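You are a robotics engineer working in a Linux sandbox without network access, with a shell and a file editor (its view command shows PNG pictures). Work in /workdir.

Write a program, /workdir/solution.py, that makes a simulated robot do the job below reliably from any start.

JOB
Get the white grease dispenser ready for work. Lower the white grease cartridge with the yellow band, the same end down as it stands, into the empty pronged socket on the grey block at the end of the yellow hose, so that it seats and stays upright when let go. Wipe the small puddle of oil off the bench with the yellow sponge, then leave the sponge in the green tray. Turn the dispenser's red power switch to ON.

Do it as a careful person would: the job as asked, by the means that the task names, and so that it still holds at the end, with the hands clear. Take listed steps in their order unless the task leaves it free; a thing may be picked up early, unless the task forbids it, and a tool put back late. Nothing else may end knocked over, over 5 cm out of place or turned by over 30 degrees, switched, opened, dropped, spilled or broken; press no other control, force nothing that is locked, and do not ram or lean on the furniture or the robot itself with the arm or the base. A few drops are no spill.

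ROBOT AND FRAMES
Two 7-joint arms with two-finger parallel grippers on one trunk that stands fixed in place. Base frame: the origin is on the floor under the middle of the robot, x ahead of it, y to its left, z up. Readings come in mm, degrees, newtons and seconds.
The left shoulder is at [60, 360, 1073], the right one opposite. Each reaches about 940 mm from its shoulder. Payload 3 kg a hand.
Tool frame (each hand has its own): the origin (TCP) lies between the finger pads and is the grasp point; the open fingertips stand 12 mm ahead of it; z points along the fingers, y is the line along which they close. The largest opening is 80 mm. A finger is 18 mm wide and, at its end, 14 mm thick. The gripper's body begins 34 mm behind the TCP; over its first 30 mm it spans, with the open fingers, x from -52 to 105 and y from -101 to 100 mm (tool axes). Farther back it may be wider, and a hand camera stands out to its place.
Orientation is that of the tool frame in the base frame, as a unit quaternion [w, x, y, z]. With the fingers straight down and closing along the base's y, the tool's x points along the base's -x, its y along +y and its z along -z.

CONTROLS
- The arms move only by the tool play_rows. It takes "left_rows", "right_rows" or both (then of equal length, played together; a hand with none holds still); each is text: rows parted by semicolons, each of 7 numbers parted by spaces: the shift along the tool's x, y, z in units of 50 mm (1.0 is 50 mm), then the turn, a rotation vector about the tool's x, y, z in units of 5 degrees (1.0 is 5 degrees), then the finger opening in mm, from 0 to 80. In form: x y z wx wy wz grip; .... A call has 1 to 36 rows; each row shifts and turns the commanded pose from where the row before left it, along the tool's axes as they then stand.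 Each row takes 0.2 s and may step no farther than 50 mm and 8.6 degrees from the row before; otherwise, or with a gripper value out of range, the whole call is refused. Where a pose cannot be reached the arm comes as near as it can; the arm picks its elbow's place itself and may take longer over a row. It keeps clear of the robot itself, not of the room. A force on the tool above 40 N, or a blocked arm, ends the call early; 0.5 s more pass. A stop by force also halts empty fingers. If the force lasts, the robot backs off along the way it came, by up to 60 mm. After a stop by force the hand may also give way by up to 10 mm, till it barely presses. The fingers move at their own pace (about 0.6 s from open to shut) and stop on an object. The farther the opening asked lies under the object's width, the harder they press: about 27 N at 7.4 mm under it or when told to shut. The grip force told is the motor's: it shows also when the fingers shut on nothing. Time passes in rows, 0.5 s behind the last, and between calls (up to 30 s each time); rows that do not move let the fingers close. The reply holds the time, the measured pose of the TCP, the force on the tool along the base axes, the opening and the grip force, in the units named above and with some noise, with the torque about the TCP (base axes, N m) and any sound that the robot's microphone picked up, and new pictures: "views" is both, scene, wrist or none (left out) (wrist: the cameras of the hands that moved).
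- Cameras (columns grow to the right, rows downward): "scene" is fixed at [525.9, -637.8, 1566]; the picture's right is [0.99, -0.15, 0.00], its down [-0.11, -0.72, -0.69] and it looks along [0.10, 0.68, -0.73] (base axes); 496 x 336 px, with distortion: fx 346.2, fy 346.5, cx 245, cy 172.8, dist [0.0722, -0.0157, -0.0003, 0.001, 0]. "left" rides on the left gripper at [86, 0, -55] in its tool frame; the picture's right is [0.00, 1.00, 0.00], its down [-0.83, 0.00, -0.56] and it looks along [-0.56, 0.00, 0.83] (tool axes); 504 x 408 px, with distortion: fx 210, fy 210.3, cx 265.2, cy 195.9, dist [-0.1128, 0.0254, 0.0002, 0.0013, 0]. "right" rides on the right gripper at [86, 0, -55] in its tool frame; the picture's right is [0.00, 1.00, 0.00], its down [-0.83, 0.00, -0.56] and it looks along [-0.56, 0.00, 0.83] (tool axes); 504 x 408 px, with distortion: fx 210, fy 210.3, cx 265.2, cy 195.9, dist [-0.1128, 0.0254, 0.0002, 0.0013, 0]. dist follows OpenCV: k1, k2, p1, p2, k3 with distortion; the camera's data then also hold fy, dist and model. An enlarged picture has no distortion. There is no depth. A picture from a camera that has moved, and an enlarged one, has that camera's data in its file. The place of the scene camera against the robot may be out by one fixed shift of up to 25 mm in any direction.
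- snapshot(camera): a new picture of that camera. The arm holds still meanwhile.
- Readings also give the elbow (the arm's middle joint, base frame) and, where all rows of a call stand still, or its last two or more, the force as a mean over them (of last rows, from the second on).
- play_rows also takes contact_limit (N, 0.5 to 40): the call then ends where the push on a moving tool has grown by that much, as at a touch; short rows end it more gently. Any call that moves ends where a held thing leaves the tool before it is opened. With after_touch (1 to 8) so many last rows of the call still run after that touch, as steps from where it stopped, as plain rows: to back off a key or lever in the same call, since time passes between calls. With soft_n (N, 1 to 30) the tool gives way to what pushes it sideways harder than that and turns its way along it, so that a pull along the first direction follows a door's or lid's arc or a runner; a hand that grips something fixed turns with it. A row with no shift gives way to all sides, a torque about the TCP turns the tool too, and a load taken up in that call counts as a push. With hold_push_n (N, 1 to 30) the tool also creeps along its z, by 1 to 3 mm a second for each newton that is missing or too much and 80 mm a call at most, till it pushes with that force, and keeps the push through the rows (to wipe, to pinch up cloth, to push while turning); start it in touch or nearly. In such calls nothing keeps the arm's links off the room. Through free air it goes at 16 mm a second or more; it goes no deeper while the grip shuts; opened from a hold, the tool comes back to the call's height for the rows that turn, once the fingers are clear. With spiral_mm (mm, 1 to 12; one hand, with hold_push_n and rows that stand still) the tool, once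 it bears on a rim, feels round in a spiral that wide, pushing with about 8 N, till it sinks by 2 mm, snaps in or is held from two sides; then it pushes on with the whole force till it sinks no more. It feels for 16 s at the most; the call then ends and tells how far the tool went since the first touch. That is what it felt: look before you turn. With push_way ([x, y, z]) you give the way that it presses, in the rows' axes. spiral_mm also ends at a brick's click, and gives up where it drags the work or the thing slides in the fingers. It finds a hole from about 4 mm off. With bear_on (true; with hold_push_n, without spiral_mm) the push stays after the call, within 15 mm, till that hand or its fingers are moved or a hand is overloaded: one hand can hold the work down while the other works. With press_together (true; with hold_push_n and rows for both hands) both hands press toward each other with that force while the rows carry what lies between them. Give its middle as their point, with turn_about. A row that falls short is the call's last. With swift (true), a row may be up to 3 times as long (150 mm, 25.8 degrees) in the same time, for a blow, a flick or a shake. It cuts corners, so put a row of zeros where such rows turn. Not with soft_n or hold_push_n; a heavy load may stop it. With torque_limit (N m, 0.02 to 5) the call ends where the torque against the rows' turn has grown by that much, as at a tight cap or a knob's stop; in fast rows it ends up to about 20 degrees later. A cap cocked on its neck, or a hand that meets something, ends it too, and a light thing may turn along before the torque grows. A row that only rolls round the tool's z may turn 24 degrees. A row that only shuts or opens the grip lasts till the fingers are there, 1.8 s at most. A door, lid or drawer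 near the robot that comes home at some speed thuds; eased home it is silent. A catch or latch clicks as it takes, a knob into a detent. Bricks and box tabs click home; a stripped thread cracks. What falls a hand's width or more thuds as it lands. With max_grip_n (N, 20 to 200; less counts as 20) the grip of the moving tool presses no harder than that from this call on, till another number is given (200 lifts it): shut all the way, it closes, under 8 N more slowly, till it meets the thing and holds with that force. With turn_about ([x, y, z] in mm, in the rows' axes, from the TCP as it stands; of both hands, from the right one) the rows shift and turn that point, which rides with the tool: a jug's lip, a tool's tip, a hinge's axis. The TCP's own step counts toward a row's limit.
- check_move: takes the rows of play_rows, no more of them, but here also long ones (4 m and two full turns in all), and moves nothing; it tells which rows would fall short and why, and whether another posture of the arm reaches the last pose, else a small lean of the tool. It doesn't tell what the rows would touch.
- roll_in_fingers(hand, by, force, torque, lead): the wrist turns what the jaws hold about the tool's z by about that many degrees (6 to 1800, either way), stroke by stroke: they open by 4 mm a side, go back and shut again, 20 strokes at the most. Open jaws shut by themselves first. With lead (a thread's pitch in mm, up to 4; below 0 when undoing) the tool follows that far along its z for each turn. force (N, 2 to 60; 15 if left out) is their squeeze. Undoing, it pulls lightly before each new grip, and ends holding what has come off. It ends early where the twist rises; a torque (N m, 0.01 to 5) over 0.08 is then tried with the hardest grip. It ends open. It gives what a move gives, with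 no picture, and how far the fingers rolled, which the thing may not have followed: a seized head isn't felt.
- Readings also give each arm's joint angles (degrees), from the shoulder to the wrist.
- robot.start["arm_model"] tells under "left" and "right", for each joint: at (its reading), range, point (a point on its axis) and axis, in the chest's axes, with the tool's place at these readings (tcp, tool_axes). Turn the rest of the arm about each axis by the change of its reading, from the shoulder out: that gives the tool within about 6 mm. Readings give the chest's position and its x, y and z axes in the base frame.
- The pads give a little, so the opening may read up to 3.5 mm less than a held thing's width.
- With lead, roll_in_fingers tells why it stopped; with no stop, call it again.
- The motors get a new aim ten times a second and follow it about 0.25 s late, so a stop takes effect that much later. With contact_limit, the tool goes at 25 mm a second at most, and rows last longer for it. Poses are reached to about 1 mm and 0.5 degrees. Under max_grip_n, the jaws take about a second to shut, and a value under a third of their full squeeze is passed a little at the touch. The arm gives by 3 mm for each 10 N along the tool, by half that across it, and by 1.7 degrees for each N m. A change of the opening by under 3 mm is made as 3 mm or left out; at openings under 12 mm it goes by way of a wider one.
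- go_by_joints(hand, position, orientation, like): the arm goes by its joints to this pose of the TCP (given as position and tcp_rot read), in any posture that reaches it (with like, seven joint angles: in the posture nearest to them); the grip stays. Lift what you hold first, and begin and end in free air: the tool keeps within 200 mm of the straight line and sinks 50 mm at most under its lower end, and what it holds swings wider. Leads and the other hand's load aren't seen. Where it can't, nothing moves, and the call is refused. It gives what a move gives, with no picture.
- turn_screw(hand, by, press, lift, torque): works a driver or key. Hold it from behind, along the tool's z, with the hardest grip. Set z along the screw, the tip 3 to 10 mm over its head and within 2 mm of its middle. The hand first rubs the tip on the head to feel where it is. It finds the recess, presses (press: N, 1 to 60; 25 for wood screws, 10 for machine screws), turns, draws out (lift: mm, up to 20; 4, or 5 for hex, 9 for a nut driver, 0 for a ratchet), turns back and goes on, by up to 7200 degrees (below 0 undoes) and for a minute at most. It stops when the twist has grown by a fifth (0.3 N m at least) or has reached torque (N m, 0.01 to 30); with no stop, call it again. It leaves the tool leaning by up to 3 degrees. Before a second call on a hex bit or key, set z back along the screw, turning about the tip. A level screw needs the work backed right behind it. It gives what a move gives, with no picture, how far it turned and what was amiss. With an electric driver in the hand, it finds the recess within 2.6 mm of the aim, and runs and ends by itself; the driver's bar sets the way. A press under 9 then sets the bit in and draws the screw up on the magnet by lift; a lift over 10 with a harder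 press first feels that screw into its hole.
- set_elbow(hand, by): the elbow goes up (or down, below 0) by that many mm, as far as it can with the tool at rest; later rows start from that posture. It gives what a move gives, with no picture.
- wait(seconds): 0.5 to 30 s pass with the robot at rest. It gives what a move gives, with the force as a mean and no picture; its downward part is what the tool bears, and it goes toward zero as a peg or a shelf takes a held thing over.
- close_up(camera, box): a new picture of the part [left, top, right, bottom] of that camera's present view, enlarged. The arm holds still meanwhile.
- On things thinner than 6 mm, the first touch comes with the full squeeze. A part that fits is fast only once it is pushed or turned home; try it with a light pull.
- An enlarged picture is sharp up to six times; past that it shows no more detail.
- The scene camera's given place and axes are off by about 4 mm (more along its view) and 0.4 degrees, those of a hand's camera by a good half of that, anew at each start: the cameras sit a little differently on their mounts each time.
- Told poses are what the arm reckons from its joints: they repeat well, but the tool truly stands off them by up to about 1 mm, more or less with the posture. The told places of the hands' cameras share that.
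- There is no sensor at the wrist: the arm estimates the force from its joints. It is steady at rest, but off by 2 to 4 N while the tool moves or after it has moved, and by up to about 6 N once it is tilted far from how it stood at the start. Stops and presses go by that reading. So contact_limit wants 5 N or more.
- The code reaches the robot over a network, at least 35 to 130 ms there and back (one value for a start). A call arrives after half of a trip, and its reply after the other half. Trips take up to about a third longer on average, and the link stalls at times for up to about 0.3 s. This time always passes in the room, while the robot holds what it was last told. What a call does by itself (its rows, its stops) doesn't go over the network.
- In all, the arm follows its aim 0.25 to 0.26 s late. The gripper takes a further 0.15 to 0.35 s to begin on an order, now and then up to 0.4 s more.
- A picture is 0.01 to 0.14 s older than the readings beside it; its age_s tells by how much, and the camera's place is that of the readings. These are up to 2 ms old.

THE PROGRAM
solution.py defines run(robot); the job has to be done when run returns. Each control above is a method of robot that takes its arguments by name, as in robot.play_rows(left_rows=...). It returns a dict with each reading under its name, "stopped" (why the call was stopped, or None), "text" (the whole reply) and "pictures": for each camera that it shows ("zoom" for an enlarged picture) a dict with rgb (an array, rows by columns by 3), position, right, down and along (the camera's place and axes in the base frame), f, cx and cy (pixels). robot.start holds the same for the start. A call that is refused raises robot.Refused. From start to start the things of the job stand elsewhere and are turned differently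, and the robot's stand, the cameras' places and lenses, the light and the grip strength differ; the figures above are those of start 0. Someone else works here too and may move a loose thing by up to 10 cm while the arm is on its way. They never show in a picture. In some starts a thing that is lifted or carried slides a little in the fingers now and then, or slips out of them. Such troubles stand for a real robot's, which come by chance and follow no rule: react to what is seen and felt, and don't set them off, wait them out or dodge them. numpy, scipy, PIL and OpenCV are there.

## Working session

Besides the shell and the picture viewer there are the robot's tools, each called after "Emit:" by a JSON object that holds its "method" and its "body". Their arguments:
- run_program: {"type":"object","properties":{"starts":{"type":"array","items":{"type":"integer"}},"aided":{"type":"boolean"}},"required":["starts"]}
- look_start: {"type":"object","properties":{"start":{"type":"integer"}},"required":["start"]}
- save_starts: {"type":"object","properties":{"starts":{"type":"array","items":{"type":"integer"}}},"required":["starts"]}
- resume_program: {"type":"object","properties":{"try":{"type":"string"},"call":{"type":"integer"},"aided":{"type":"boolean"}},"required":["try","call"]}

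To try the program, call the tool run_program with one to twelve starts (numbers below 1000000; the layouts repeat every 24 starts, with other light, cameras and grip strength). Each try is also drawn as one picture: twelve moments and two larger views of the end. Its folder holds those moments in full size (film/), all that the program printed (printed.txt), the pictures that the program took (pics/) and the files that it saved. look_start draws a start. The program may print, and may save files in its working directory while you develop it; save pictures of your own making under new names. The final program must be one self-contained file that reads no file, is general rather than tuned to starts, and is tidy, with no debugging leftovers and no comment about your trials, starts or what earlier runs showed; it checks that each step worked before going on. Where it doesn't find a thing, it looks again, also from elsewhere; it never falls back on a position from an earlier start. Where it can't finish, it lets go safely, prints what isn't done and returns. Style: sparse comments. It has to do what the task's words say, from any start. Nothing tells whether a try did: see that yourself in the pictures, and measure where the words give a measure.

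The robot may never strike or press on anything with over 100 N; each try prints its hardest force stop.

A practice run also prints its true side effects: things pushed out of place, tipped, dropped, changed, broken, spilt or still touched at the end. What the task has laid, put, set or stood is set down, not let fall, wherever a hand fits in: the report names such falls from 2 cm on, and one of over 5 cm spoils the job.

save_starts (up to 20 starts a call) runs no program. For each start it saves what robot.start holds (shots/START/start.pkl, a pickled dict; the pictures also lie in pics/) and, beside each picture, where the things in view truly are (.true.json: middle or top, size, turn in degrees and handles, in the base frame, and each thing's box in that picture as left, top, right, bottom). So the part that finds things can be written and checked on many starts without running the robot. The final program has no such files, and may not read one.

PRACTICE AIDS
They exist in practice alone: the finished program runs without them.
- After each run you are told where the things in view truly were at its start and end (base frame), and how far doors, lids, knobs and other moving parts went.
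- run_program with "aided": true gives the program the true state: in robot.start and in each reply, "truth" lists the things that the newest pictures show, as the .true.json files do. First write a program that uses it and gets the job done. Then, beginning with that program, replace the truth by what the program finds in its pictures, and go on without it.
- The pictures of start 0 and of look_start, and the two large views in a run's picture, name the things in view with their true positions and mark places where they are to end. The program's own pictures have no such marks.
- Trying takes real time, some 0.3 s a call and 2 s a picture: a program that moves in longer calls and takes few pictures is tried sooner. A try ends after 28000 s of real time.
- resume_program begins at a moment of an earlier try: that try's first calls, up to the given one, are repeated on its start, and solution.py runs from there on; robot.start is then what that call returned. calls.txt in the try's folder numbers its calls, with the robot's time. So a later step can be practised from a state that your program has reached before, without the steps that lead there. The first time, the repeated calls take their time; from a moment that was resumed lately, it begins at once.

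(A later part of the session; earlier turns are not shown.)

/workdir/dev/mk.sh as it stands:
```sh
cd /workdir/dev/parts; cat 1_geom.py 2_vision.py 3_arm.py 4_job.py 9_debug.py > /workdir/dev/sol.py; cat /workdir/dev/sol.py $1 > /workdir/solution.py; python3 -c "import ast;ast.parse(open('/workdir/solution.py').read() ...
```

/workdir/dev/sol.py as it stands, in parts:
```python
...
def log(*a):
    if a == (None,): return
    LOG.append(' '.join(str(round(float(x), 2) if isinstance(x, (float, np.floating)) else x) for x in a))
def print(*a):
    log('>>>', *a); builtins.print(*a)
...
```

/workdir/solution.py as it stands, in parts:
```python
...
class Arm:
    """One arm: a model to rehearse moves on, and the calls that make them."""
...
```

Emit:
{"method": "run_program", "body": {"starts": [200,201,202,203,204,205,206,207,208,209,210,211]}}

```text
start 200: the program ran to its end; ended at 161 s after 96 calls; force stops 0; side effects: none; picture: runs/023_start200/film.png
truly, at the start (base frame, mm): grease cartridge middle [874.0, 185.0, 882.0], turned 99.0 degrees; cartridge socket top [890.0, 65.0, 860.0], turned -90.0 degrees; sponge middle [670.0, 180.0, 835.0]; parts tray middle [674.0, -117.0, 845.0], turned 176.0 degrees; grease dispenser power switch middle [795.0, -256.0, 905.0], turned to 0.0 degrees (shut 0.0, open 90.0); solder pot power switch middle [795.0, 470.0, 905.0], turned to 0.0 degrees (shut 0.0, open 90.0); grease dispenser grease nozzle middle [890.0, -80.0, 1025.0], slid to -0.0 (shut 0.0, open 77.0); grease dispenser dose button middle [801.0, -344.0, 905.0], slid to -0.0 (shut 0.0, open 2.0)
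truly, at the end (base frame, mm): grease cartridge middle [889.0, 66.0, 922.0], turned 78.0 degrees; cartridge socket top [890.0, 65.0, 860.0], turned -90.0 degrees; sponge middle [677.0, -119.0, 840.0]; parts tray middle [674.0, -117.0, 845.0], turned 176.0 degrees; grease dispenser power switch middle [795.0, -256.0, 905.0], turned to 90.0 degrees (shut 0.0, open 90.0)
truly, parts that move: grease dispenser power switch turns from 0 (shut) to 90 (open) degrees: 0 at the start, 0 to 90 on the way, 90 at the end; solder pot power switch turns from 0 (shut) to 90 (open) degrees: 0 at the start, 0 to 0 on the way, 0 at the end; grease dispenser grease nozzle slides from 0 (shut) to 77 (open) mm: -0 at the start, -0 to -0 on the way, -0 at the end; grease dispenser dose button slides from 0 (shut) to 2 (open) mm: -0 at the start, -0 to -0 on the way, -0 at the end; coil bench right drawer slides from 0 (shut) to 336 (open) mm: 0 at the start, 0 to 0 on the way, 0 at the end
Done.

start 201: the program ran to its end; ended at 198 s after 112 calls; force stops 0; side effects: none; picture: runs/023_start201/film.png
truly, at the start (base frame, mm): grease cartridge middle [864.0, 262.0, 882.0], turned -179.0 degrees; cartridge socket top [890.0, 65.0, 860.0], turned -90.0 degrees; sponge middle [670.0, 180.0, 835.0]; parts tray middle [674.0, -246.0, 845.0], turned 46.0 degrees; grease dispenser power switch middle [795.0, -256.0, 905.0], turned to 0.0 degrees (shut 0.0, open 90.0); grease dispenser dose button middle [801.0, -344.0, 905.0], slid to -0.0 (shut 0.0, open 2.0); grease dispenser grease nozzle middle [890.0, -80.0, 1025.0], slid to -0.0 (shut 0.0, open 77.0); solder pot power switch middle [795.0, 470.0, 905.0], turned to 0.0 degrees (shut 0.0, open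 90.0)
truly, at the end (base frame, mm): grease cartridge middle [888.0, 66.0, 922.0], turned 130.0 degrees; cartridge socket top [890.0, 65.0, 860.0], turned -90.0 degrees; sponge middle [676.0, -246.0, 840.0]; parts tray middle [674.0, -246.0, 845.0], turned 46.0 degrees; grease dispenser power switch middle [795.0, -256.0, 905.0], turned to 90.0 degrees (shut 0.0, open 90.0)
truly, parts that move: grease dispenser power switch turns from 0 (shut) to 90 (open) degrees: 0 at the start, 0 to 90 on the way, 90 at the end; grease dispenser dose button slides from 0 (shut) to 2 (open) mm: -0 at the start, -0 to -0 on the way, -0 at the end; grease dispenser grease nozzle slides from 0 (shut) to 77 (open) mm: -0 at the start, -0 to -0 on the way, -0 at the end; solder pot power switch turns from 0 (shut) to 90 (open) degrees: 0 at the start, 0 to 0 on the way, 0 at the end; coil bench right drawer slides from 0 (shut) to 336 (open) mm: 0 at the start, 0 to 0 on the way, 0 at the end
Done.

start 202: the program ran to its end; ended at 192 s after 110 calls; force stops 0; side effects: none; picture: runs/023_start202/film.png
truly, at the start (base frame, mm): grease cartridge middle [773.0, 388.0, 882.0], turned -125.0 degrees; cartridge socket top [890.0, 115.0, 860.0], turned -90.0 degrees; sponge middle [670.0, 230.0, 835.0]; parts tray middle [655.0, -286.0, 845.0], turned 14.0 degrees; grease dispenser power switch middle [795.0, -206.0, 905.0], turned to 0.0 degrees (shut 0.0, open 90.0); grease dispenser dose button middle [801.0, -294.0, 905.0], slid to -0.0 (shut 0.0, open 2.0); grease dispenser grease nozzle middle [890.0, -30.0, 1025.0], slid to -0.0 (shut 0.0, open 77.0); solder pot power switch middle [795.0, 520.0, 905.0], turned to 0.0 degrees (shut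 0.0, open 90.0); coil bench right drawer middle [709.0, -170.0, 721.0], slid to 0.0 (shut 0.0, open 336.0)
truly, at the end (base frame, mm): grease cartridge middle [889.0, 118.0, 922.0], turned -165.0 degrees; cartridge socket top [890.0, 115.0, 860.0], turned -90.0 degrees; sponge middle [653.0, -287.0, 840.0]; parts tray middle [655.0, -286.0, 845.0], turned 14.0 degrees; grease dispenser power switch middle [795.0, -206.0, 905.0], turned to 90.0 degrees (shut 0.0, open 90.0)
truly, parts that move: grease dispenser power switch turns from 0 (shut) to 90 (open) degrees: 0 at the start, 0 to 90 on the way, 90 at the end; grease dispenser dose button slides from 0 (shut) to 2 (open) mm: -0 at the start, -0 to -0 on the way, -0 at the end; grease dispenser grease nozzle slides from 0 (shut) to 77 (open) mm: -0 at the start, -0 to -0 on the way, -0 at the end; solder pot power switch turns from 0 (shut) to 90 (open) degrees: 0 at the start, 0 to 0 on the way, 0 at the end; coil bench right drawer slides from 0 (shut) to 336 (open) mm: 0 at the start, 0 to 0 on the way, 0 at the end; staking press left button slides from 0 (shut) to 2 (open) mm: -0 at the start, -0 to -0 on the way, -0 at the end
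Done.

start 203: the program ran to its end; ended at 189 s after 108 calls; force stops 0; side effects: none; picture: runs/023_start203/film.png
truly, at the start (base frame, mm): grease cartridge middle [738.0, 247.0, 882.0], turned 42.0 degrees; cartridge socket top [890.0, 65.0, 860.0], turned -90.0 degrees; sponge middle [670.0, 180.0, 835.0]; parts tray middle [685.0, -228.0, 845.0], turned -105.0 degrees; grease dispenser power switch middle [795.0, -256.0, 905.0], turned to 0.0 degrees (shut 0.0, open 90.0); grease dispenser dose button middle [801.0, -344.0, 905.0], slid to -0.0 (shut 0.0, open 2.0); solder pot power switch middle [795.0, 470.0, 905.0], turned to 0.0 degrees (shut 0.0, open 90.0); coil bench right drawer middle [709.0, -220.0, 721.0], slid to 0.0 (shut 0.0, open 336.0); grease dispenser grease nozzle middle [890.0, -80.0, 1025.0], slid to -0.0 (shut 0.0, open 77.0)
truly, at the end (base frame, mm): grease cartridge middle [888.0, 66.0, 923.0], turned 22.0 degrees; cartridge socket top [890.0, 65.0, 860.0], turned -90.0 degrees; sponge middle [686.0, -232.0, 840.0]; parts tray middle [685.0, -228.0, 845.0], turned -105.0 degrees; grease dispenser power switch middle [795.0, -256.0, 905.0], turned to 90.0 degrees (shut 0.0, open 90.0)
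truly, parts that move: grease dispenser power switch turns from 0 (shut) to 90 (open) degrees: 0 at the start, 0 to 90 on the way, 90 at the end; grease dispenser dose button slides from 0 (shut) to 2 (open) mm: -0 at the start, -0 to -0 on the way, -0 at the end; solder pot power switch turns from 0 (shut) to 90 (open) degrees: 0 at the start, 0 to 0 on the way, 0 at the end; coil bench right drawer slides from 0 (shut) to 336 (open) mm: 0 at the start, 0 to 0 on the way, 0 at the end; grease dispenser grease nozzle slides from 0 (shut) to 77 (open) mm: -0 at the start, -0 to -0 on the way, -0 at the end; staking press left button slides from 0 (shut) to 2 (open) mm: -0 at the start, -0 to -0 on the way, -0 at the end
Done.

start 204: the program ran to its end; ended at 194 s after 111 calls; force stops 0; side effects: none; picture: runs/023_start204/film.png
truly, at the start (base frame, mm): grease cartridge middle [732.0, 168.0, 882.0], turned -89.0 degrees; cartridge socket top [890.0, 65.0, 860.0], turned -90.0 degrees; sponge middle [670.0, 180.0, 835.0]; parts tray middle [689.0, -321.0, 845.0], turned -9.0 degrees; grease dispenser power switch middle [795.0, -256.0, 905.0], turned to 0.0 degrees (shut 0.0, open 90.0); grease dispenser dose button middle [801.0, -344.0, 905.0], slid to -0.0 (shut 0.0, open 2.0); grease dispenser grease nozzle middle [890.0, -80.0, 1025.0], slid to -0.0 (shut 0.0, open 77.0); coil bench right drawer middle [709.0, -220.0, 721.0], slid to 0.0 (shut 0.0, open 336.0)
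truly, at the end (base frame, mm): grease cartridge middle [889.0, 68.0, 922.0], turned -99.0 degrees; cartridge socket top [890.0, 65.0, 860.0], turned -90.0 degrees; sponge middle [687.0, -317.0, 840.0]; parts tray middle [689.0, -321.0, 845.0], turned -9.0 degrees; grease dispenser power switch middle [795.0, -256.0, 905.0], turned to 90.0 degrees (shut 0.0, open 90.0)
truly, parts that move: grease dispenser power switch turns from 0 (shut) to 90 (open) degrees: 0 at the start, 0 to 90 on the way, 90 at the end; grease dispenser dose button slides from 0 (shut) to 2 (open) mm: -0 at the start, -0 to -0 on the way, -0 at the end; grease dispenser grease nozzle slides from 0 (shut) to 77 (open) mm: -0 at the start, -0 to -0 on the way, -0 at the end; coil bench right drawer slides from 0 (shut) to 336 (open) mm: 0 at the start, 0 to 0 on the way, 0 at the end; solder pot power switch turns from 0 (shut) to 90 (open) degrees: 0 at the start, 0 to 0 on the way, 0 at the end; staking press left button slides from 0 (shut) to 2 (open) mm: -0 at the start, -0 to -0 on the way, -0 at the end
Done.

start 205: the program ran to its end; ended at 202 s after 125 calls; force stops 0; side effects: none; picture: runs/023_start205/film.png
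truly, at the start (base frame, mm): grease cartridge middle [780.0, 181.0, 882.0], turned -157.0 degrees; cartridge socket top [840.0, 15.0, 860.0], turned -90.0 degrees; sponge middle [620.0, 130.0, 835.0]; parts tray middle [596.0, -271.0, 845.0], turned -174.0 degrees; grease dispenser power switch middle [745.0, -306.0, 905.0], turned to 0.0 degrees (shut 0.0, open 90.0); grease dispenser dose button middle [751.0, -394.0, 905.0], slid to -0.0 (shut 0.0, open 2.0); grease dispenser grease nozzle middle [840.0, -130.0, 1025.0], slid to -0.0 (shut 0.0, open 77.0); solder pot power switch middle [745.0, 420.0, 905.0], turned to 0.0 degrees (shut 0.0, open 90.0)
truly, at the end (base frame, mm): grease cartridge middle [839.0, 15.0, 923.0], turned -177.0 degrees; cartridge socket top [840.0, 15.0, 860.0], turned -90.0 degrees; sponge middle [594.0, -269.0, 840.0]; parts tray middle [596.0, -271.0, 845.0], turned -174.0 degrees; grease dispenser power switch middle [745.0, -306.0, 905.0], turned to 89.9 degrees (shut 0.0, open 90.0); solder pot power switch middle [745.0, 420.0, 905.0], turned to 0.0 degrees (shut 0.0, open 90.0); grease dispenser dose button middle [751.0, -394.0, 905.0], slid to -0.0 (shut 0.0, open 2.0)
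truly, parts that move: grease dispenser power switch turns from 0 (shut) to 90 (open) degrees: 0 at the start, 0 to 90 on the way, 89.9 at the end; grease dispenser dose button slides from 0 (shut) to 2 (open) mm: -0 at the start, -0 to -0 on the way, -0 at the end; grease dispenser grease nozzle slides from 0 (shut) to 77 (open) mm: -0 at the start, -0 to -0 on the way, -0 at the end; solder pot power switch turns from 0 (shut) to 90 (open) degrees: 0 at the start, 0 to 0 on the way, 0 at the end; coil bench right drawer slides from 0 (shut) to 336 (open) mm: 0 at the start, 0 to 0 on the way, 0 at the end; staking press left button slides from 0 (shut) to 2 (open) mm: -0 at the start, -0 to -0 on the way, -0 at the end
Done.

start 206: the program ran to its end; ended at 164 s after 91 calls; force stops 0; side effects: none; picture: runs/023_start206/film.png
truly, at the start (base frame, mm): grease cartridge middle [375.0, 785.0, 882.0], turned -49.0 degrees; cartridge socket top [583.0, 605.0, 860.0], turned -45.0 degrees; sponge middle [347.0, 530.0, 835.0]; parts tray middle [624.0, 255.0, 845.0], turned 87.0 degrees; grease dispenser power switch middle [743.0, 310.0, 905.0], turned to 0.0 degrees (shut 0.0, open 90.0); grease dispenser grease nozzle middle [686.0, 502.0, 1025.0], slid to -0.0 (shut 0.0, open 77.0); solder pot power switch middle [230.0, 824.0, 905.0], turned to 0.0 degrees (shut 0.0, open 90.0)
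truly, at the end (base frame, mm): grease cartridge middle [583.0, 605.0, 922.0], turned -170.0 degrees; cartridge socket top [583.0, 605.0, 860.0], turned -45.0 degrees; sponge middle [619.0, 255.0, 840.0]; parts tray middle [624.0, 255.0, 845.0], turned 87.0 degrees; grease dispenser power switch middle [743.0, 310.0, 905.0], turned to 90.0 degrees (shut 0.0, open 90.0); grease dispenser grease nozzle middle [686.0, 502.0, 1025.0], slid to -0.0 (shut 0.0, open 77.0)
truly, parts that move: grease dispenser power switch turns from 0 (shut) to 90 (open) degrees: 0 at the start, 0 to 90 on the way, 90 at the end; grease dispenser grease nozzle slides from 0 (shut) to 77 (open) mm: -0 at the start, -0 to -0 on the way, -0 at the end; solder pot power switch turns from 0 (shut) to 90 (open) degrees: 0 at the start, 0 to 0 on the way, 0 at the end; coil bench right drawer slides from 0 (shut) to 336 (open) mm: 0 at the start, 0 to 0 on the way, 0 at the end; grease dispenser dose button slides from 0 (shut) to 2 (open) mm: -0 at the start, -0 to -0 on the way, -0 at the end; staking press left button slides from 0 (shut) to 2 (open) mm: -0 at the start, -0 to -0 on the way, -0 at the end
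Done.

start 207: the program ran to its end; ended at 167 s after 95 calls; force stops 0; side effects: none; picture: runs/023_start207/film.png
truly, at the start (base frame, mm): grease cartridge middle [737.0, 282.0, 882.0], turned -106.0 degrees; cartridge socket top [890.0, 65.0, 860.0], turned -90.0 degrees; sponge middle [670.0, 180.0, 835.0]; parts tray middle [634.0, -157.0, 845.0], turned 90.0 degrees; grease dispenser power switch middle [795.0, -256.0, 905.0], turned to 0.0 degrees (shut 0.0, open 90.0); solder pot power switch middle [795.0, 470.0, 905.0], turned to 0.0 degrees (shut 0.0, open 90.0); grease dispenser dose button middle [801.0, -344.0, 905.0], slid to -0.0 (shut 0.0, open 2.0)
truly, at the end (base frame, mm): grease cartridge middle [890.0, 66.0, 922.0], turned -126.0 degrees; cartridge socket top [890.0, 65.0, 860.0], turned -90.0 degrees; sponge middle [634.0, -161.0, 840.0]; parts tray middle [634.0, -157.0, 845.0], turned 90.0 degrees; grease dispenser power switch middle [795.0, -256.0, 905.0], turned to 89.9 degrees (shut 0.0, open 90.0)
truly, parts that move: grease dispenser power switch turns from 0 (shut) to 90 (open) degrees: 0 at the start, 0 to 90 on the way, 89.9 at the end; solder pot power switch turns from 0 (shut) to 90 (open) degrees: 0 at the start, 0 to 0 on the way, 0 at the end; grease dispenser dose button slides from 0 (shut) to 2 (open) mm: -0 at the start, -0 to -0 on the way, -0 at the end; grease dispenser grease nozzle slides from 0 (shut) to 77 (open) mm: -0 at the start, -0 to -0 on the way, -0 at the end; coil bench right drawer slides from 0 (shut) to 336 (open) mm: 0 at the start, 0 to 0 on the way, 0 at the end; staking press left button slides from 0 (shut) to 2 (open) mm: -0 at the start, -0 to -0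 on the way, -0 at the end
Done.

start 208: the program ran to its end; ended at 211 s after 128 calls; force stops 0; side effects: none; picture: runs/023_start208/film.png
truly, at the start (base frame, mm): grease cartridge middle [913.0, 270.0, 882.0], turned -5.0 degrees; cartridge socket top [940.0, 115.0, 860.0], turned -90.0 degrees; sponge middle [720.0, 230.0, 835.0]; parts tray middle [753.0, -268.0, 845.0], turned -81.0 degrees; grease dispenser power switch middle [845.0, -206.0, 905.0], turned to 0.0 degrees (shut 0.0, open 90.0); grease dispenser dose button middle [851.0, -294.0, 905.0], slid to -0.0 (shut 0.0, open 2.0)
truly, at the end (base frame, mm): grease cartridge middle [940.0, 115.0, 922.0], turned -10.0 degrees; cartridge socket top [940.0, 115.0, 860.0], turned -90.0 degrees; sponge middle [755.0, -270.0, 840.0]; parts tray middle [753.0, -268.0, 845.0], turned -81.0 degrees; grease dispenser power switch middle [845.0, -206.0, 905.0], turned to 90.0 degrees (shut 0.0, open 90.0)
truly, parts that move: grease dispenser power switch turns from 0 (shut) to 90 (open) degrees: 0 at the start, 0 to 90 on the way, 90 at the end; grease dispenser dose button slides from 0 (shut) to 2 (open) mm: -0 at the start, -0 to -0 on the way, -0 at the end; solder pot power switch turns from 0 (shut) to 90 (open) degrees: 0 at the start, 0 to 0 on the way, 0 at the end; grease dispenser grease nozzle slides from 0 (shut) to 77 (open) mm: -0 at the start, -0 to -0 on the way, -0 at the end; coil bench right drawer slides from 0 (shut) to 336 (open) mm: 0 at the start, 0 to 0 on the way, 0 at the end; staking press left button slides from 0 (shut) to 2 (open) mm: -0 at the start, -0 to -0 on the way, -0 at the end
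seat_cartridge: the cartridge slipped out of the fingers
Done.

start 209: the program ran to its end; ended at 190 s after 110 calls; force stops 0; side effects: none; picture: runs/023_start209/film.png
truly, at the start (base frame, mm): grease cartridge middle [716.0, 277.0, 882.0], turned 25.0 degrees; cartridge socket top [890.0, 65.0, 860.0], turned -90.0 degrees; sponge middle [670.0, 180.0, 835.0]; parts tray middle [681.0, -204.0, 845.0], turned 35.0 degrees; grease dispenser power switch middle [795.0, -256.0, 905.0], turned to 0.0 degrees (shut 0.0, open 90.0); grease dispenser grease nozzle middle [890.0, -80.0, 1025.0], slid to -0.0 (shut 0.0, open 77.0); solder pot power switch middle [795.0, 470.0, 905.0], turned to 0.0 degrees (shut 0.0, open 90.0); grease dispenser dose button middle [801.0, -344.0, 905.0], slid to -0.0 (shut 0.0, open 2.0)
truly, at the end (base frame, mm): grease cartridge middle [889.0, 67.0, 922.0], turned 3.0 degrees; cartridge socket top [890.0, 65.0, 860.0], turned -90.0 degrees; sponge middle [681.0, -206.0, 840.0]; parts tray middle [681.0, -204.0, 845.0], turned 35.0 degrees; grease dispenser power switch middle [795.0, -256.0, 905.0], turned to 90.0 degrees (shut 0.0, open 90.0)
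truly, parts that move: grease dispenser power switch turns from 0 (shut) to 90 (open) degrees: 0 at the start, 0 to 90 on the way, 90 at the end; grease dispenser grease nozzle slides from 0 (shut) to 77 (open) mm: -0 at the start, -0 to -0 on the way, -0 at the end; solder pot power switch turns from 0 (shut) to 90 (open) degrees: 0 at the start, 0 to 0 on the way, 0 at the end; grease dispenser dose button slides from 0 (shut) to 2 (open) mm: -0 at the start, -0 to -0 on the way, -0 at the end; coil bench right drawer slides from 0 (shut) to 336 (open) mm: 0 at the start, 0 to 0 on the way, 0 at the end
Done.

start 210: the program ran to its end; ended at 220 s after 131 calls; force stops 1, the hardest at 40 N; side effects: none; picture: runs/023_start210/film.png
truly, at the start (base frame, mm): grease cartridge middle [758.0, 367.0, 882.0], turned -122.0 degrees; cartridge socket top [890.0, 115.0, 860.0], turned -90.0 degrees; sponge middle [670.0, 230.0, 835.0]; parts tray middle [666.0, -154.0, 845.0], turned 119.0 degrees; grease dispenser power switch middle [795.0, -206.0, 905.0], turned to 0.0 degrees (shut 0.0, open 90.0); grease dispenser dose button middle [801.0, -294.0, 905.0], slid to -0.0 (shut 0.0, open 2.0); grease dispenser grease nozzle middle [890.0, -30.0, 1025.0], slid to -0.0 (shut 0.0, open 77.0)
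truly, at the end (base frame, mm): grease cartridge middle [889.0, 116.0, 922.0], turned -153.0 degrees; cartridge socket top [890.0, 115.0, 860.0], turned -90.0 degrees; sponge middle [675.0, -156.0, 840.0]; parts tray middle [666.0, -154.0, 845.0], turned 119.0 degrees; grease dispenser power switch middle [795.0, -206.0, 905.0], turned to 90.0 degrees (shut 0.0, open 90.0)
truly, parts that move: grease dispenser power switch turns from 0 (shut) to 90 (open) degrees: 0 at the start, 0 to 90 on the way, 90 at the end; grease dispenser dose button slides from 0 (shut) to 2 (open) mm: -0 at the start, -0 to -0 on the way, -0 at the end; grease dispenser grease nozzle slides from 0 (shut) to 77 (open) mm: -0 at the start, -0 to -0 on the way, -0 at the end; solder pot power switch turns from 0 (shut) to 90 (open) degrees: 0 at the start, 0 to 0 on the way, 0 at the end; coil bench right drawer slides from 0 (shut) to 336 (open) mm: 0 at the start, 0 to 0 on the way, 0 at the end; staking press left button slides from 0 (shut) to 2 (open) mm: -0 at the start, -0 to -0 on the way, -0 at the end
seat_cartridge: the cartridge slipped out of the fingers
Done.

start 211: the program ran to its end; ended at 200 s after 113 calls; force stops 0; side effects: none; picture: runs/023_start211/film.png
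truly, at the start (base frame, mm): grease cartridge middle [718.0, 289.0, 882.0], turned 75.0 degrees; cartridge socket top [890.0, 15.0, 860.0], turned -90.0 degrees; sponge middle [670.0, 130.0, 835.0]; parts tray middle [652.0, -272.0, 845.0], turned -64.0 degrees; grease dispenser power switch middle [795.0, -306.0, 905.0], turned to 0.0 degrees (shut 0.0, open 90.0); solder pot power switch middle [795.0, 420.0, 905.0], turned to 0.0 degrees (shut 0.0, open 90.0); grease dispenser dose button middle [801.0, -394.0, 905.0], slid to -0.0 (shut 0.0, open 2.0); grease dispenser grease nozzle middle [890.0, -130.0, 1025.0], slid to -0.0 (shut 0.0, open 77.0)
truly, at the end (base frame, mm): grease cartridge middle [891.0, 17.0, 922.0], turned 65.0 degrees; cartridge socket top [890.0, 15.0, 860.0], turned -90.0 degrees; sponge middle [652.0, -275.0, 840.0]; parts tray middle [652.0, -272.0, 845.0], turned -64.0 degrees; grease dispenser power switch middle [795.0, -306.0, 905.0], turned to 90.0 degrees (shut 0.0, open 90.0)
truly, parts that move: grease dispenser power switch turns from 0 (shut) to 90 (open) degrees: 0 at the start, 0 to 90 on the way, 90 at the end; solder pot power switch turns from 0 (shut) to 90 (open) degrees: 0 at the start, 0 to 0 on the way, 0 at the end; grease dispenser dose button slides from 0 (shut) to 2 (open) mm: -0 at the start, -0 to -0 on the way, -0 at the end; grease dispenser grease nozzle slides from 0 (shut) to 77 (open) mm: -0 at the start, -0 to -0 on the way, -0 at the end; coil bench right drawer slides from 0 (shut) to 336 (open) mm: 0 at the start, 0 to 0 on the way, 0 at the end
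Done.
```

```bash
cd /workdir/runs/023_start210; ls; ls film pics | head -80 | tr '\n' ' '; echo; cut -c1-230 calls.txt | sed -n 1,62p
```

```text
calls.txt
film
film.png
pics
printed.txt
solution.py
film: 00_0s.png 01_12s.png 02_25s.png 03_45s.png 04_66s.png 05_84s.png 06_96s.png 07_118s.png 08_145s.png 09_173s.png 10_196s.png 11_220s.png  pics: 000_left.json 000_left.png 000_right.json 000_right.png 000_scene.json 000_scene.png 001_left.json 001_left.png 002_right.json 002_right.png 003_scene.json 003_scene.png 007_left.json 007_left.png 009_left.json 009_left.png 010_zoom.json 010_zoom.png 014_left.json 014_left.png 016_left.json 016_left.png 025_left.json 025_left.png 027_left.json 027_left.png 028_zoom.json 028_zoom.png 032_left.json 032_left.png 034_left.json 034_left.png 039_left.json 039_left.png 042_left.json 042_left.png 045_left.json 045_left.png 049_left.json 049_left.png 054_right.json 054_right.png 060_left.json 060_left.png 062_left.json 062_left.png 066_left.json 066_left.png 068_left.json 068_left.png 082_left.json 082_left.png 085_left.json 085_left.png 087_left.json 087_left.png 097_right.json 097_right.png 100_right.json 100_right.png 102_right.json 102_right.png 109_right.json 109_right.png 117_right.json 
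1 0.1 s snapshot
2 0.1 s snapshot
3 0.2 s snapshot
4 3.6 s play_rows
5 5.6 s play_rows
6 5.6 s snapshot
7 8.6 s play_rows
8 8.6 s snapshot
9 8.7 s close_up
10 9.9 s play_rows
11 12.1 s play_rows
12 12.1 s snapshot
13 14.6 s play_rows
14 14.6 s snapshot
15 16.9 s play_rows
16 18.8 s play_rows
17 20.8 s play_rows
18 22.5 s play_rows
19 25.1 s play_rows
20 26.6 s play_rows
21 26.7 s snapshot
22 29.6 s play_rows
23 29.7 s snapshot
24 29.8 s close_up
25 30.6 s play_rows
26 32.8 s play_rows
27 32.8 s snapshot
28 35.2 s play_rows
29 35.3 s snapshot
30 37.6 s play_rows
31 39.2 s play_rows
32 41.4 s play_rows
33 41.5 s snapshot
34 44.9 s play_rows
35 44.9 s snapshot
36 46.1 s play_rows
37 49.5 s play_rows
38 49.6 s snapshot
39 52.1 s play_rows
40 54.3 s play_rows
41 54.3 s snapshot
42 58.2 s play_rows
43 59.0 s play_rows
44 62.3 s play_rows
45 62.4 s snapshot
46 65.8 s play_rows
47 67.3 s play_rows
48 71.0 s play_rows
49 71.1 s snapshot
50 73.3 s play_rows
51 73.3 s snapshot
52 75.0 s play_rows
53 78.5 s play_rows
54 78.6 s snapshot
55 81.1 s play_rows
56 81.1 s snapshot
57 83.6 s play_rows
58 87.4 s play_rows
59 88.9 s play_rows
60 91.6 s play_rows
61 95.9 s play_rows
62 100.2 s play_rows
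```

View /workdir/runs/023_start210/film.png

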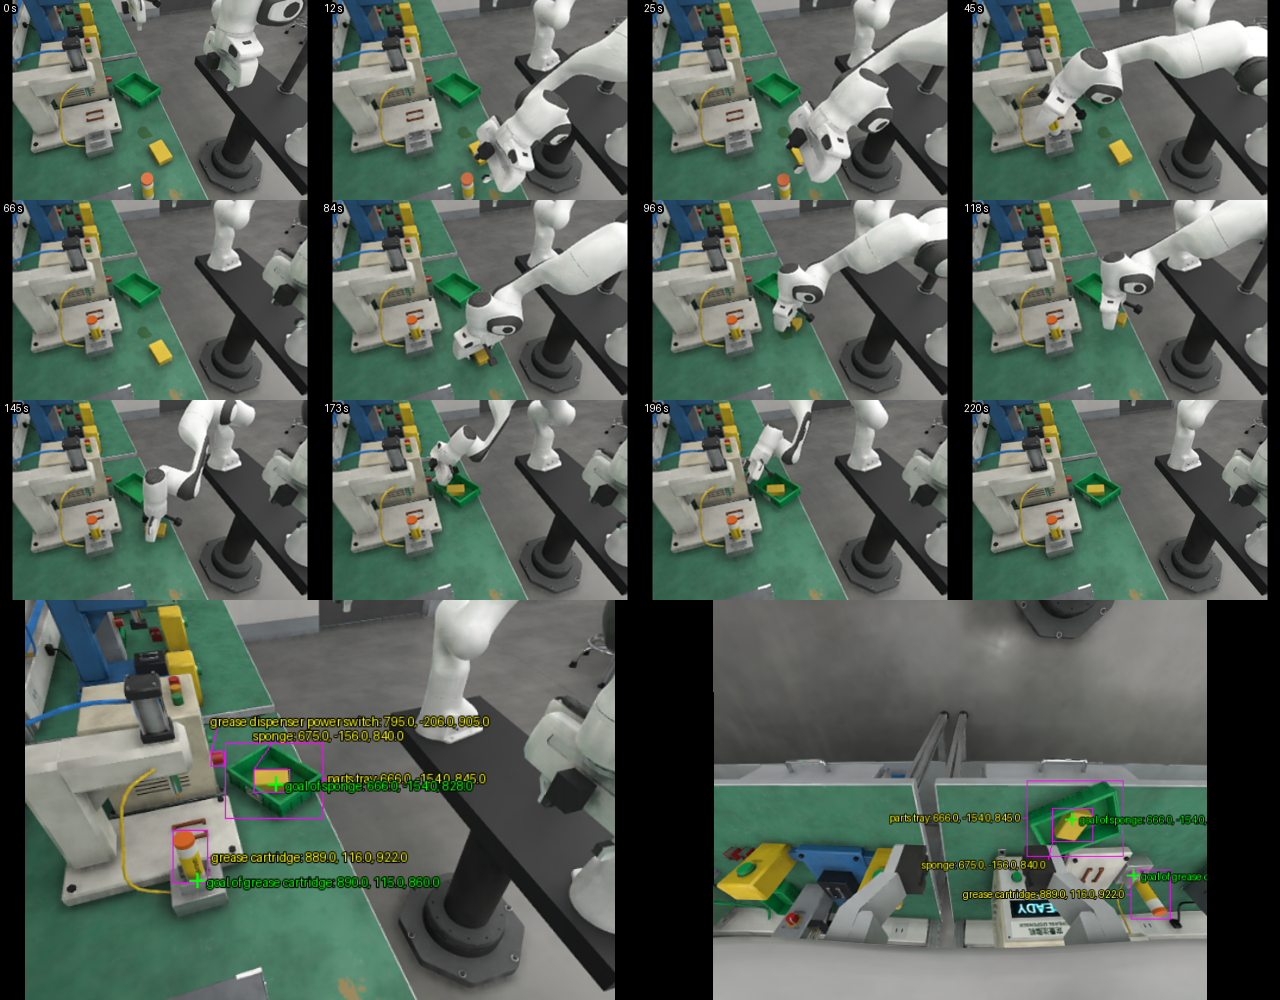

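```bash
cd /workdir; cp solution.py dev/final_1.py; sed -n 62,140p runs/023_start210/calls.txt | awk '{printf "%s:%s%s ", $1, $2, substr($4,1,1)}'; echo; cat > dev/parts/xg.py <<'E'


_note = Arm.note
def note(self, reply):
    if reply.get('stopped') and 'asked' not in reply['stopped']:
        log('STOP', reply['clock'], reply['stopped'][:400], reply[f'{self.side}_contact_force'])
    return _note(self, reply)
Arm.note = note
E
sh dev/mk.sh xg.py
```

```text
62:100.2p 63:105.2p 64:106.8p 65:108.5p 66:108.6s 67:112.3p 68:112.3s 69:114.5p 70:114.6s 71:118.4p 72:123.0p 73:125.6p 74:128.2p 75:131.6p 76:135.4p 77:135.5s 78:136.9p 79:139.6p 80:139.7s 81:142.2p 82:142.2s 83:144.6p 84:148.2p 85:149.7p 86:153.1p 87:153.1s 88:157.5p 89:158.8p 90:160.1p 91:162.8p 92:165.4p 93:167.2p 94:167.2s 95:167.3s 96:169.3p 97:169.4s 98:169.4c 99:171.3p 100:172.6p 101:175.0p 102:175.7p 103:177.0p 104:180.6p 105:183.6p 106:185.1p 107:186.4p 108:186.5s 109:186.6c 110:187.4p 111:188.6p 112:191.2p 113:191.9p 114:192.9p 115:196.4p 116:198.8p 117:200.3p 118:201.5p 119:201.6s 120:201.7c 121:202.5p 122:203.7p 123:206.2p 124:207.9p 125:211.3p 126:213.9p 127:215.4p 128:216.7p 129:216.8s 130:216.8c 131:220.1p 
```

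Emit:
{"method": "run_program", "body": {"starts": [210]}}

```text
start 210: the program ran to its end; ended at 256 s after 158 calls; force stops 0; side effects: none; picture: runs/024_start210/film.png
truly, at the start (base frame, mm): grease cartridge middle [758.0, 367.0, 882.0], turned -122.0 degrees; cartridge socket top [890.0, 115.0, 860.0], turned -90.0 degrees; sponge middle [670.0, 230.0, 835.0]; parts tray middle [666.0, -154.0, 845.0], turned 119.0 degrees; grease dispenser power switch middle [795.0, -206.0, 905.0], turned to 0.0 degrees (shut 0.0, open 90.0); grease dispenser dose button middle [801.0, -294.0, 905.0], slid to -0.0 (shut 0.0, open 2.0); grease dispenser grease nozzle middle [890.0, -30.0, 1025.0], slid to -0.0 (shut 0.0, open 77.0)
truly, at the end (base frame, mm): grease cartridge middle [889.0, 116.0, 922.0], turned -12.0 degrees; cartridge socket top [890.0, 115.0, 860.0], turned -90.0 degrees; sponge middle [676.0, -157.0, 840.0]; parts tray middle [666.0, -154.0, 845.0], turned 119.0 degrees; grease dispenser power switch middle [795.0, -206.0, 905.0], turned to 90.0 degrees (shut 0.0, open 90.0)
truly, parts that move: grease dispenser power switch turns from 0 (shut) to 90 (open) degrees: 0 at the start, 0 to 90 on the way, 90 at the end; grease dispenser dose button slides from 0 (shut) to 2 (open) mm: -0 at the start, -0 to -0 on the way, -0 at the end; grease dispenser grease nozzle slides from 0 (shut) to 77 (open) mm: -0 at the start, -0 to -0 on the way, -0 at the end; solder pot power switch turns from 0 (shut) to 90 (open) degrees: 0 at the start, 0 to 0 on the way, 0 at the end; coil bench right drawer slides from 0 (shut) to 336 (open) mm: 0 at the start, 0 to 0 on the way, 0 at the end; staking press left button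 slides from 0 (shut) to 2 (open) mm: -0 at the start, -0 to -0 on the way, -0 at the end
seat_cartridge: the cartridge slipped out of the fingers
Done.
```

```bash
cd /workdir; grep -n "STOP" runs/024_start210/log.txt | cut -c1-300; cat > solution.py <<'E'
def run(robot):
    s = robot.start
    print(s['clock'], s.get('stopped'), s['left_position'], s['left_contact_force'], s['right_position'], s['right_contact_force'])
E
```

```text
28:STOP 22.3 stopped in row 5 (left hand): the held thing left the tool; the commanded pose is now the measured one [0.5, 1.6, -2.0]
```

Emit:
{"method": "resume_program", "body": {"try": "023_start210", "call": 37}}

```text
start 210: the program ran to its end; ended at 50 s after 0 calls; force stops 0; side effects: spare grease is still touched; picture: runs/025_start210/film.png
truly, at the start (base frame, mm): grease cartridge middle [758.0, 367.0, 882.0], turned -122.0 degrees; cartridge socket top [890.0, 115.0, 860.0], turned -90.0 degrees; sponge middle [670.0, 230.0, 835.0]; parts tray middle [666.0, -154.0, 845.0], turned 119.0 degrees; grease dispenser power switch middle [795.0, -206.0, 905.0], turned to 0.0 degrees (shut 0.0, open 90.0); grease dispenser dose button middle [801.0, -294.0, 905.0], slid to -0.0 (shut 0.0, open 2.0); grease dispenser grease nozzle middle [890.0, -30.0, 1025.0], slid to -0.0 (shut 0.0, open 77.0)
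truly, at the end (base frame, mm): grease cartridge middle [889.0, 116.0, 923.0], turned -153.0 degrees; cartridge socket top [890.0, 115.0, 860.0], turned -90.0 degrees; sponge middle [670.0, 230.0, 835.0]; parts tray middle [666.0, -154.0, 845.0], turned 119.0 degrees; grease dispenser power switch middle [795.0, -206.0, 905.0], turned to 0.0 degrees (shut 0.0, open 90.0); grease dispenser grease nozzle middle [890.0, -30.0, 1025.0], slid to -0.0 (shut 0.0, open 77.0); solder pot power switch middle [795.0, 520.0, 905.0], turned to 0.0 degrees (shut 0.0, open 90.0); grease dispenser dose button middle [801.0, -294.0, 905.0], slid to -0.0 (shut 0.0, open 2.0); coil bench right drawer middle [709.0, -170.0, 721.0], slid to 0.0 (shut 0.0, open 336.0)
truly, parts that move: grease dispenser power switch turns from 0 (shut) to 90 (open) degrees: 0 at the start, 0 to 0 on the way, 0 at the end; grease dispenser dose button slides from 0 (shut) to 2 (open) mm: -0 at the start, -0 to -0 on the way, -0 at the end; grease dispenser grease nozzle slides from 0 (shut) to 77 (open) mm: -0 at the start, -0 to -0 on the way, -0 at the end; solder pot power switch turns from 0 (shut) to 90 (open) degrees: 0 at the start, 0 to 0 on the way, 0 at the end; coil bench right drawer slides from 0 (shut) to 336 (open) mm: 0 at the start, 0 to 0 on the way, 0 at the end
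49.5 stopped in row 13 (left hand): the force on the tool changed by as much as was asked; the commanded pose now lies on the row's line, as far along as the tool got [886.7, 116.1, 988.1] [1.1, 0.7, 0.1] [399.6, -409.7, 1162.8] [0.6, 0.9, -0.6]
```

Emit:
{"method": "resume_program", "body": {"try": "023_start210", "call": 125}}

```text
start 210: the program ran to its end; ended at 211 s after 0 calls; force stops 1, the hardest at 40 N; side effects: greaser power is still touched; picture: runs/026_start210/film.png
truly, at the start (base frame, mm): grease cartridge middle [758.0, 367.0, 882.0], turned -122.0 degrees; cartridge socket top [890.0, 115.0, 860.0], turned -90.0 degrees; sponge middle [670.0, 230.0, 835.0]; parts tray middle [666.0, -154.0, 845.0], turned 119.0 degrees; grease dispenser power switch middle [795.0, -206.0, 905.0], turned to 0.0 degrees (shut 0.0, open 90.0); grease dispenser dose button middle [801.0, -294.0, 905.0], slid to -0.0 (shut 0.0, open 2.0); grease dispenser grease nozzle middle [890.0, -30.0, 1025.0], slid to -0.0 (shut 0.0, open 77.0)
truly, at the end (base frame, mm): grease cartridge middle [889.0, 116.0, 922.0], turned -153.0 degrees; cartridge socket top [890.0, 115.0, 860.0], turned -90.0 degrees; sponge middle [675.0, -156.0, 840.0]; parts tray middle [666.0, -154.0, 845.0], turned 119.0 degrees; grease dispenser power switch middle [795.0, -206.0, 905.0], turned to 90.0 degrees (shut 0.0, open 90.0); grease dispenser dose button middle [801.0, -294.0, 905.0], slid to -0.0 (shut 0.0, open 2.0); grease dispenser grease nozzle middle [890.0, -30.0, 1025.0], slid to -0.0 (shut 0.0, open 77.0); staking press left button middle [781.0, -650.0, 925.0], slid to -0.0 (shut 0.0, open 2.0)
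truly, parts that move: grease dispenser power switch turns from 0 (shut) to 90 (open) degrees: 0 at the start, 0 to 90 on the way, 90 at the end; grease dispenser dose button slides from 0 (shut) to 2 (open) mm: -0 at the start, -0 to -0 on the way, -0 at the end; grease dispenser grease nozzle slides from 0 (shut) to 77 (open) mm: -0 at the start, -0 to -0 on the way, -0 at the end; coil bench right drawer slides from 0 (shut) to 336 (open) mm: 0 at the start, 0 to 0 on the way, 0 at the end; staking press left button slides from 0 (shut) to 2 (open) mm: -0 at the start, -0 to -0 on the way, -0 at the end
211.3 None [400.1, 409.7, 1162.8] [0.8, -0.1, -0.9] [795.5, -205.6, 904.3] [-8.0, -5.1, -1.6]
```

```bash
cd /workdir; cat runs/025_start210/calls.txt | head -5; cat runs/025_start210/printed.txt; grep -n "play" runs/024_start210/log.txt | tail -42 | cut -c1-200
```

```text
1 0.1 s snapshot
2 0.1 s snapshot
3 0.2 s snapshot
4 3.6 s play_rows
5 5.6 s play_rows
49.5 stopped in row 13 (left hand): the force on the tool changed by as much as was asked; the commanded pose now lies on the row's line, as far along as the tool got [886.7, 116.1, 988.1] [1.1, 0.7, 0.1] [399.6, -409.7, 1162.8] [0.6, 0.9, -0.6]
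132:left play 8 {} at [659.1  68.9 901.6] err [ 0.22  0.59 -0.4 ] w 20.7 F [0.3, 0.3, 0.9] t 126.8  
133:left play 17 {'contact_limit': 5} at [659.4  67.3 843.6] err [ 0.52 -1.01  8.6 ] w 20.7 F [0.3, -0.1, 1.9] t 130.9 stopped in row 17 (left hand): touch asked; the  
134:left play 19 {'hold_push_n': 6} at [667.   67.3 840.3] err [ 3.17  3.94 -3.3 ] w 21.1 F [7.0, 5.5, 6.0] t 135.2  
135:left play 22 {'hold_push_n': 6} at [658.1  68.2 840.1] err [-0.78 -0.11 -0.2 ] w 21.1 F [5.6, 4.3, 6.7] t 140.2  
136:left play 4 {} at [656.3  64.5 898. ] err [-1.69 -3.75 -2.1 ] w 20.7 F [0.2, 0.1, -0.5] t 141.5  
137:left play 6 {} at [740.   96.9 989.8] err [-0.64  0.13 -0.  ] w 20.7 F [0.5, -0.2, 0.3] t 143.3  
140:left play 13 {} at [ 665.2 -155.3  916. ] err [1.2  0.18 0.  ] w 20.7 F [0.4, 1.6, 1.6] t 146.9  
142:left play 8 {} at [ 642.4 -136.7 1076.8] err [0.03 0.33 0.29] w 20.7 F [0.0, 0.2, -0.7] t 149.3  
145:left play 14 {} at [654.9 111.4 911.2] err [-1.17 -0.79 -0.8 ] w 20.7 F [1.6, 0.1, 1.1] t 153.2  
146:left play 20 {'contact_limit': 5} at [656.5 112.8 843.5] err [0.43 0.61 8.5 ] w 20.7 F [-0.2, 0.6, 1.9] t 157.8 stopped in row 20 (left hand): touch asked; the  
148:left play 10 {} at [656.  113.1 918. ] err [-0.34 -0.04  0.4 ] w 76.2 F [2.2, 0.5, -1.4] t 162.5  
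149:left play 14 {} at [ 398.7  410.1 1162.2] err [-1.16  0.18 -0.8 ] w 76.2 F [2.1, -0.9, 0.1] t 165.9  
150:right play 16 {} at [ 622.9   86.3 1064.6] err [-0.15  0.37 -2.33] w 79.9 F [-1.3, 0.6, 0.2] t 169.7  
154:right play 11 {} at [652.2 110.9 932.9] err [ 0.56 -0.37  0.9 ] w 76.2 F [-0.6, -0.2, -1.6] t 173.8  
157:right play 4 {'contact_limit': 12} at [651.3 116.4 886.2] err [-0.68 -0.06 -0.8 ] w 76.2 F [0.2, 0.8, -0.1] t 176.4  
160:right play 4 {'contact_limit': 12} at [653.3 116.6 841.9] err [ 0.76  0.16 -0.1 ] w 76.2 F [-1.4, 0.2, -0.5] t 178.9  
162:right play 5 {} at [653.4 116.  911.9] err [ 0.18 -0.72 -0.8 ] w 20.7 F [0.4, -0.7, -1.4] t 184.2  
163:right play 13 {} at [ 672.6 -156.2  915.7] err [-0.88  0.92 -0.3 ] w 20.7 F [0.3, 1.6, -1.0] t 187.5  
165:right play 20 {'contact_limit': 5} at [ 674.8 -156.3  848.5] err [1.32 0.82 9.5 ] w 20.7 F [-0.1, -0.1, 1.6] t 192.2 stopped in row 20 (right hand): touch asked; the 
166:right play 3 {'contact_limit': 5} at [ 673.8 -156.9  846.2] err [0.32 0.22 7.2 ] w 20.7 F [0.3, 1.1, 3.3] t 193.5 stopped in row 3 (right hand): touch asked; the  
168:right play 10 {} at [ 673.1 -156.8  919.8] err [0.02 0.21 0.1 ] w 75.5 F [0.0, 0.8, -1.2] t 197.6  
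169:right play 5 {} at [ 633.3 -170.7 1050.6] err [ 0.68 -0.06 -0.23] w 75.5 F [0.8, -0.3, -0.7] t 199.2  
174:right play 7 {} at [ 752.3 -208.5  963.9] err [-0.31 -0.17  0.89] w 75.5 F [-0.7, 1.8, -1.0] t 201.6  
180:right play 3 {} at [ 769.7 -195.6  938.6] err [ 0.31 -0.44 -0.4 ] w 47.6 F [-1.1, 0.6, -0.4] t 206.0  
181:right play 9 {'contact_limit': 10} at [ 795.4 -204.9  905.9] err [-1.74  0.2   0.9 ] w 47.6 F [-2.1, 0.8, -1.1] t 208.5  
182:right play 1 {'contact_limit': 10} at [ 795.4 -204.9  906.2] err [-1.74  0.2   1.2 ] w 47.3 F [-11.8, 2.0, 1.2] t 209.2  
184:right play 15 {} at [ 795.2 -206.5  906.8] err [-1.94 -1.4   1.8 ] w 31.6 F [-19.6, -2.8, 6.7] t 214.4  
186:right play 5 {} at [ 772.8 -215.6  937. ] err [ 5.26  1.12 -3.65] w 47.6 F [-1.1, 0.3, -1.4] t 219.2  
187:right play 3 {} at [ 752.2 -208.8  962.2] err [-0.41 -0.47 -0.81] w 47.6 F [-1.3, -0.3, -1.4] t 220.4  
193:right play 3 {} at [ 769.6 -193.9  940.3] err [ 0.22 -0.08  1.3 ] w 47.6 F [-0.9, -0.2, -0.4] t 222.6  
194:right play 10 {'contact_limit': 10} at [ 795.6 -202.8  905.3] err [-1.53  0.95  0.3 ] w 47.6 F [-3.4, 0.9, 0.1] t 225.1  
195:right play 1 {'contact_limit': 10} at [ 795.5 -202.9  905.2] err [-1.63  0.85  0.2 ] w 47.6 F [-9.6, 2.2, 2.3] t 225.9  
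197:right play 15 {} at [ 795.4 -206.   906.4] err [-1.73 -2.25  1.4 ] w 31.6 F [-17.8, -6.7, 7.5] t 231.1  
199:right play 5 {} at [ 772.  -212.5  936.8] err [ 4.09  3.79 -3.22] w 48.6 F [-0.4, 0.2, -2.3] t 235.4  
200:right play 3 {} at [ 753.2 -210.3  961.7] err [ 0.59 -1.97 -1.31] w 48.6 F [0.6, -1.1, -1.1] t 236.7  
206:right play 3 {} at [ 769.6 -197.3  940.2] err [ 0.21 -0.81  0.63] w 48.6 F [0.1, 0.3, -1.8] t 238.8  
207:right play 10 {'contact_limit': 10} at [ 795.4 -203.6  905.6] err [-1.74  0.65  0.6 ] w 48.6 F [-6.2, -1.1, 1.1] t 241.5  
208:right play 1 {'contact_limit': 10} at [ 795.5 -203.6  905.8] err [-1.64  0.65  0.8 ] w 48.6 F [-10.9, 0.7, 2.1] t 242.2  
210:right play 13 {} at [ 795.5 -206.2  906.4] err [-1.64 -1.95  1.4 ] w 31.3 F [-20.3, -2.5, 5.4] t 246.6  ['heard: click']
212:right play 5 {} at [ 772.3 -210.6  936.4] err [ 4.23  2.78 -4.63] w 48.3 F [-1.2, 0.8, -1.4] t 250.9  
213:right play 3 {} at [ 752.4 -208.3  963.6] err [-0.21  0.03  0.59] w 48.3 F [-0.4, 0.4, -1.4] t 252.3  
217:right play 13 {} at [ 400.8 -410.7 1164.3] err [ 0.66 -0.62  1.3 ] w 48.3 F [-0.7, 1.4, -1.1] t 255.7  
```

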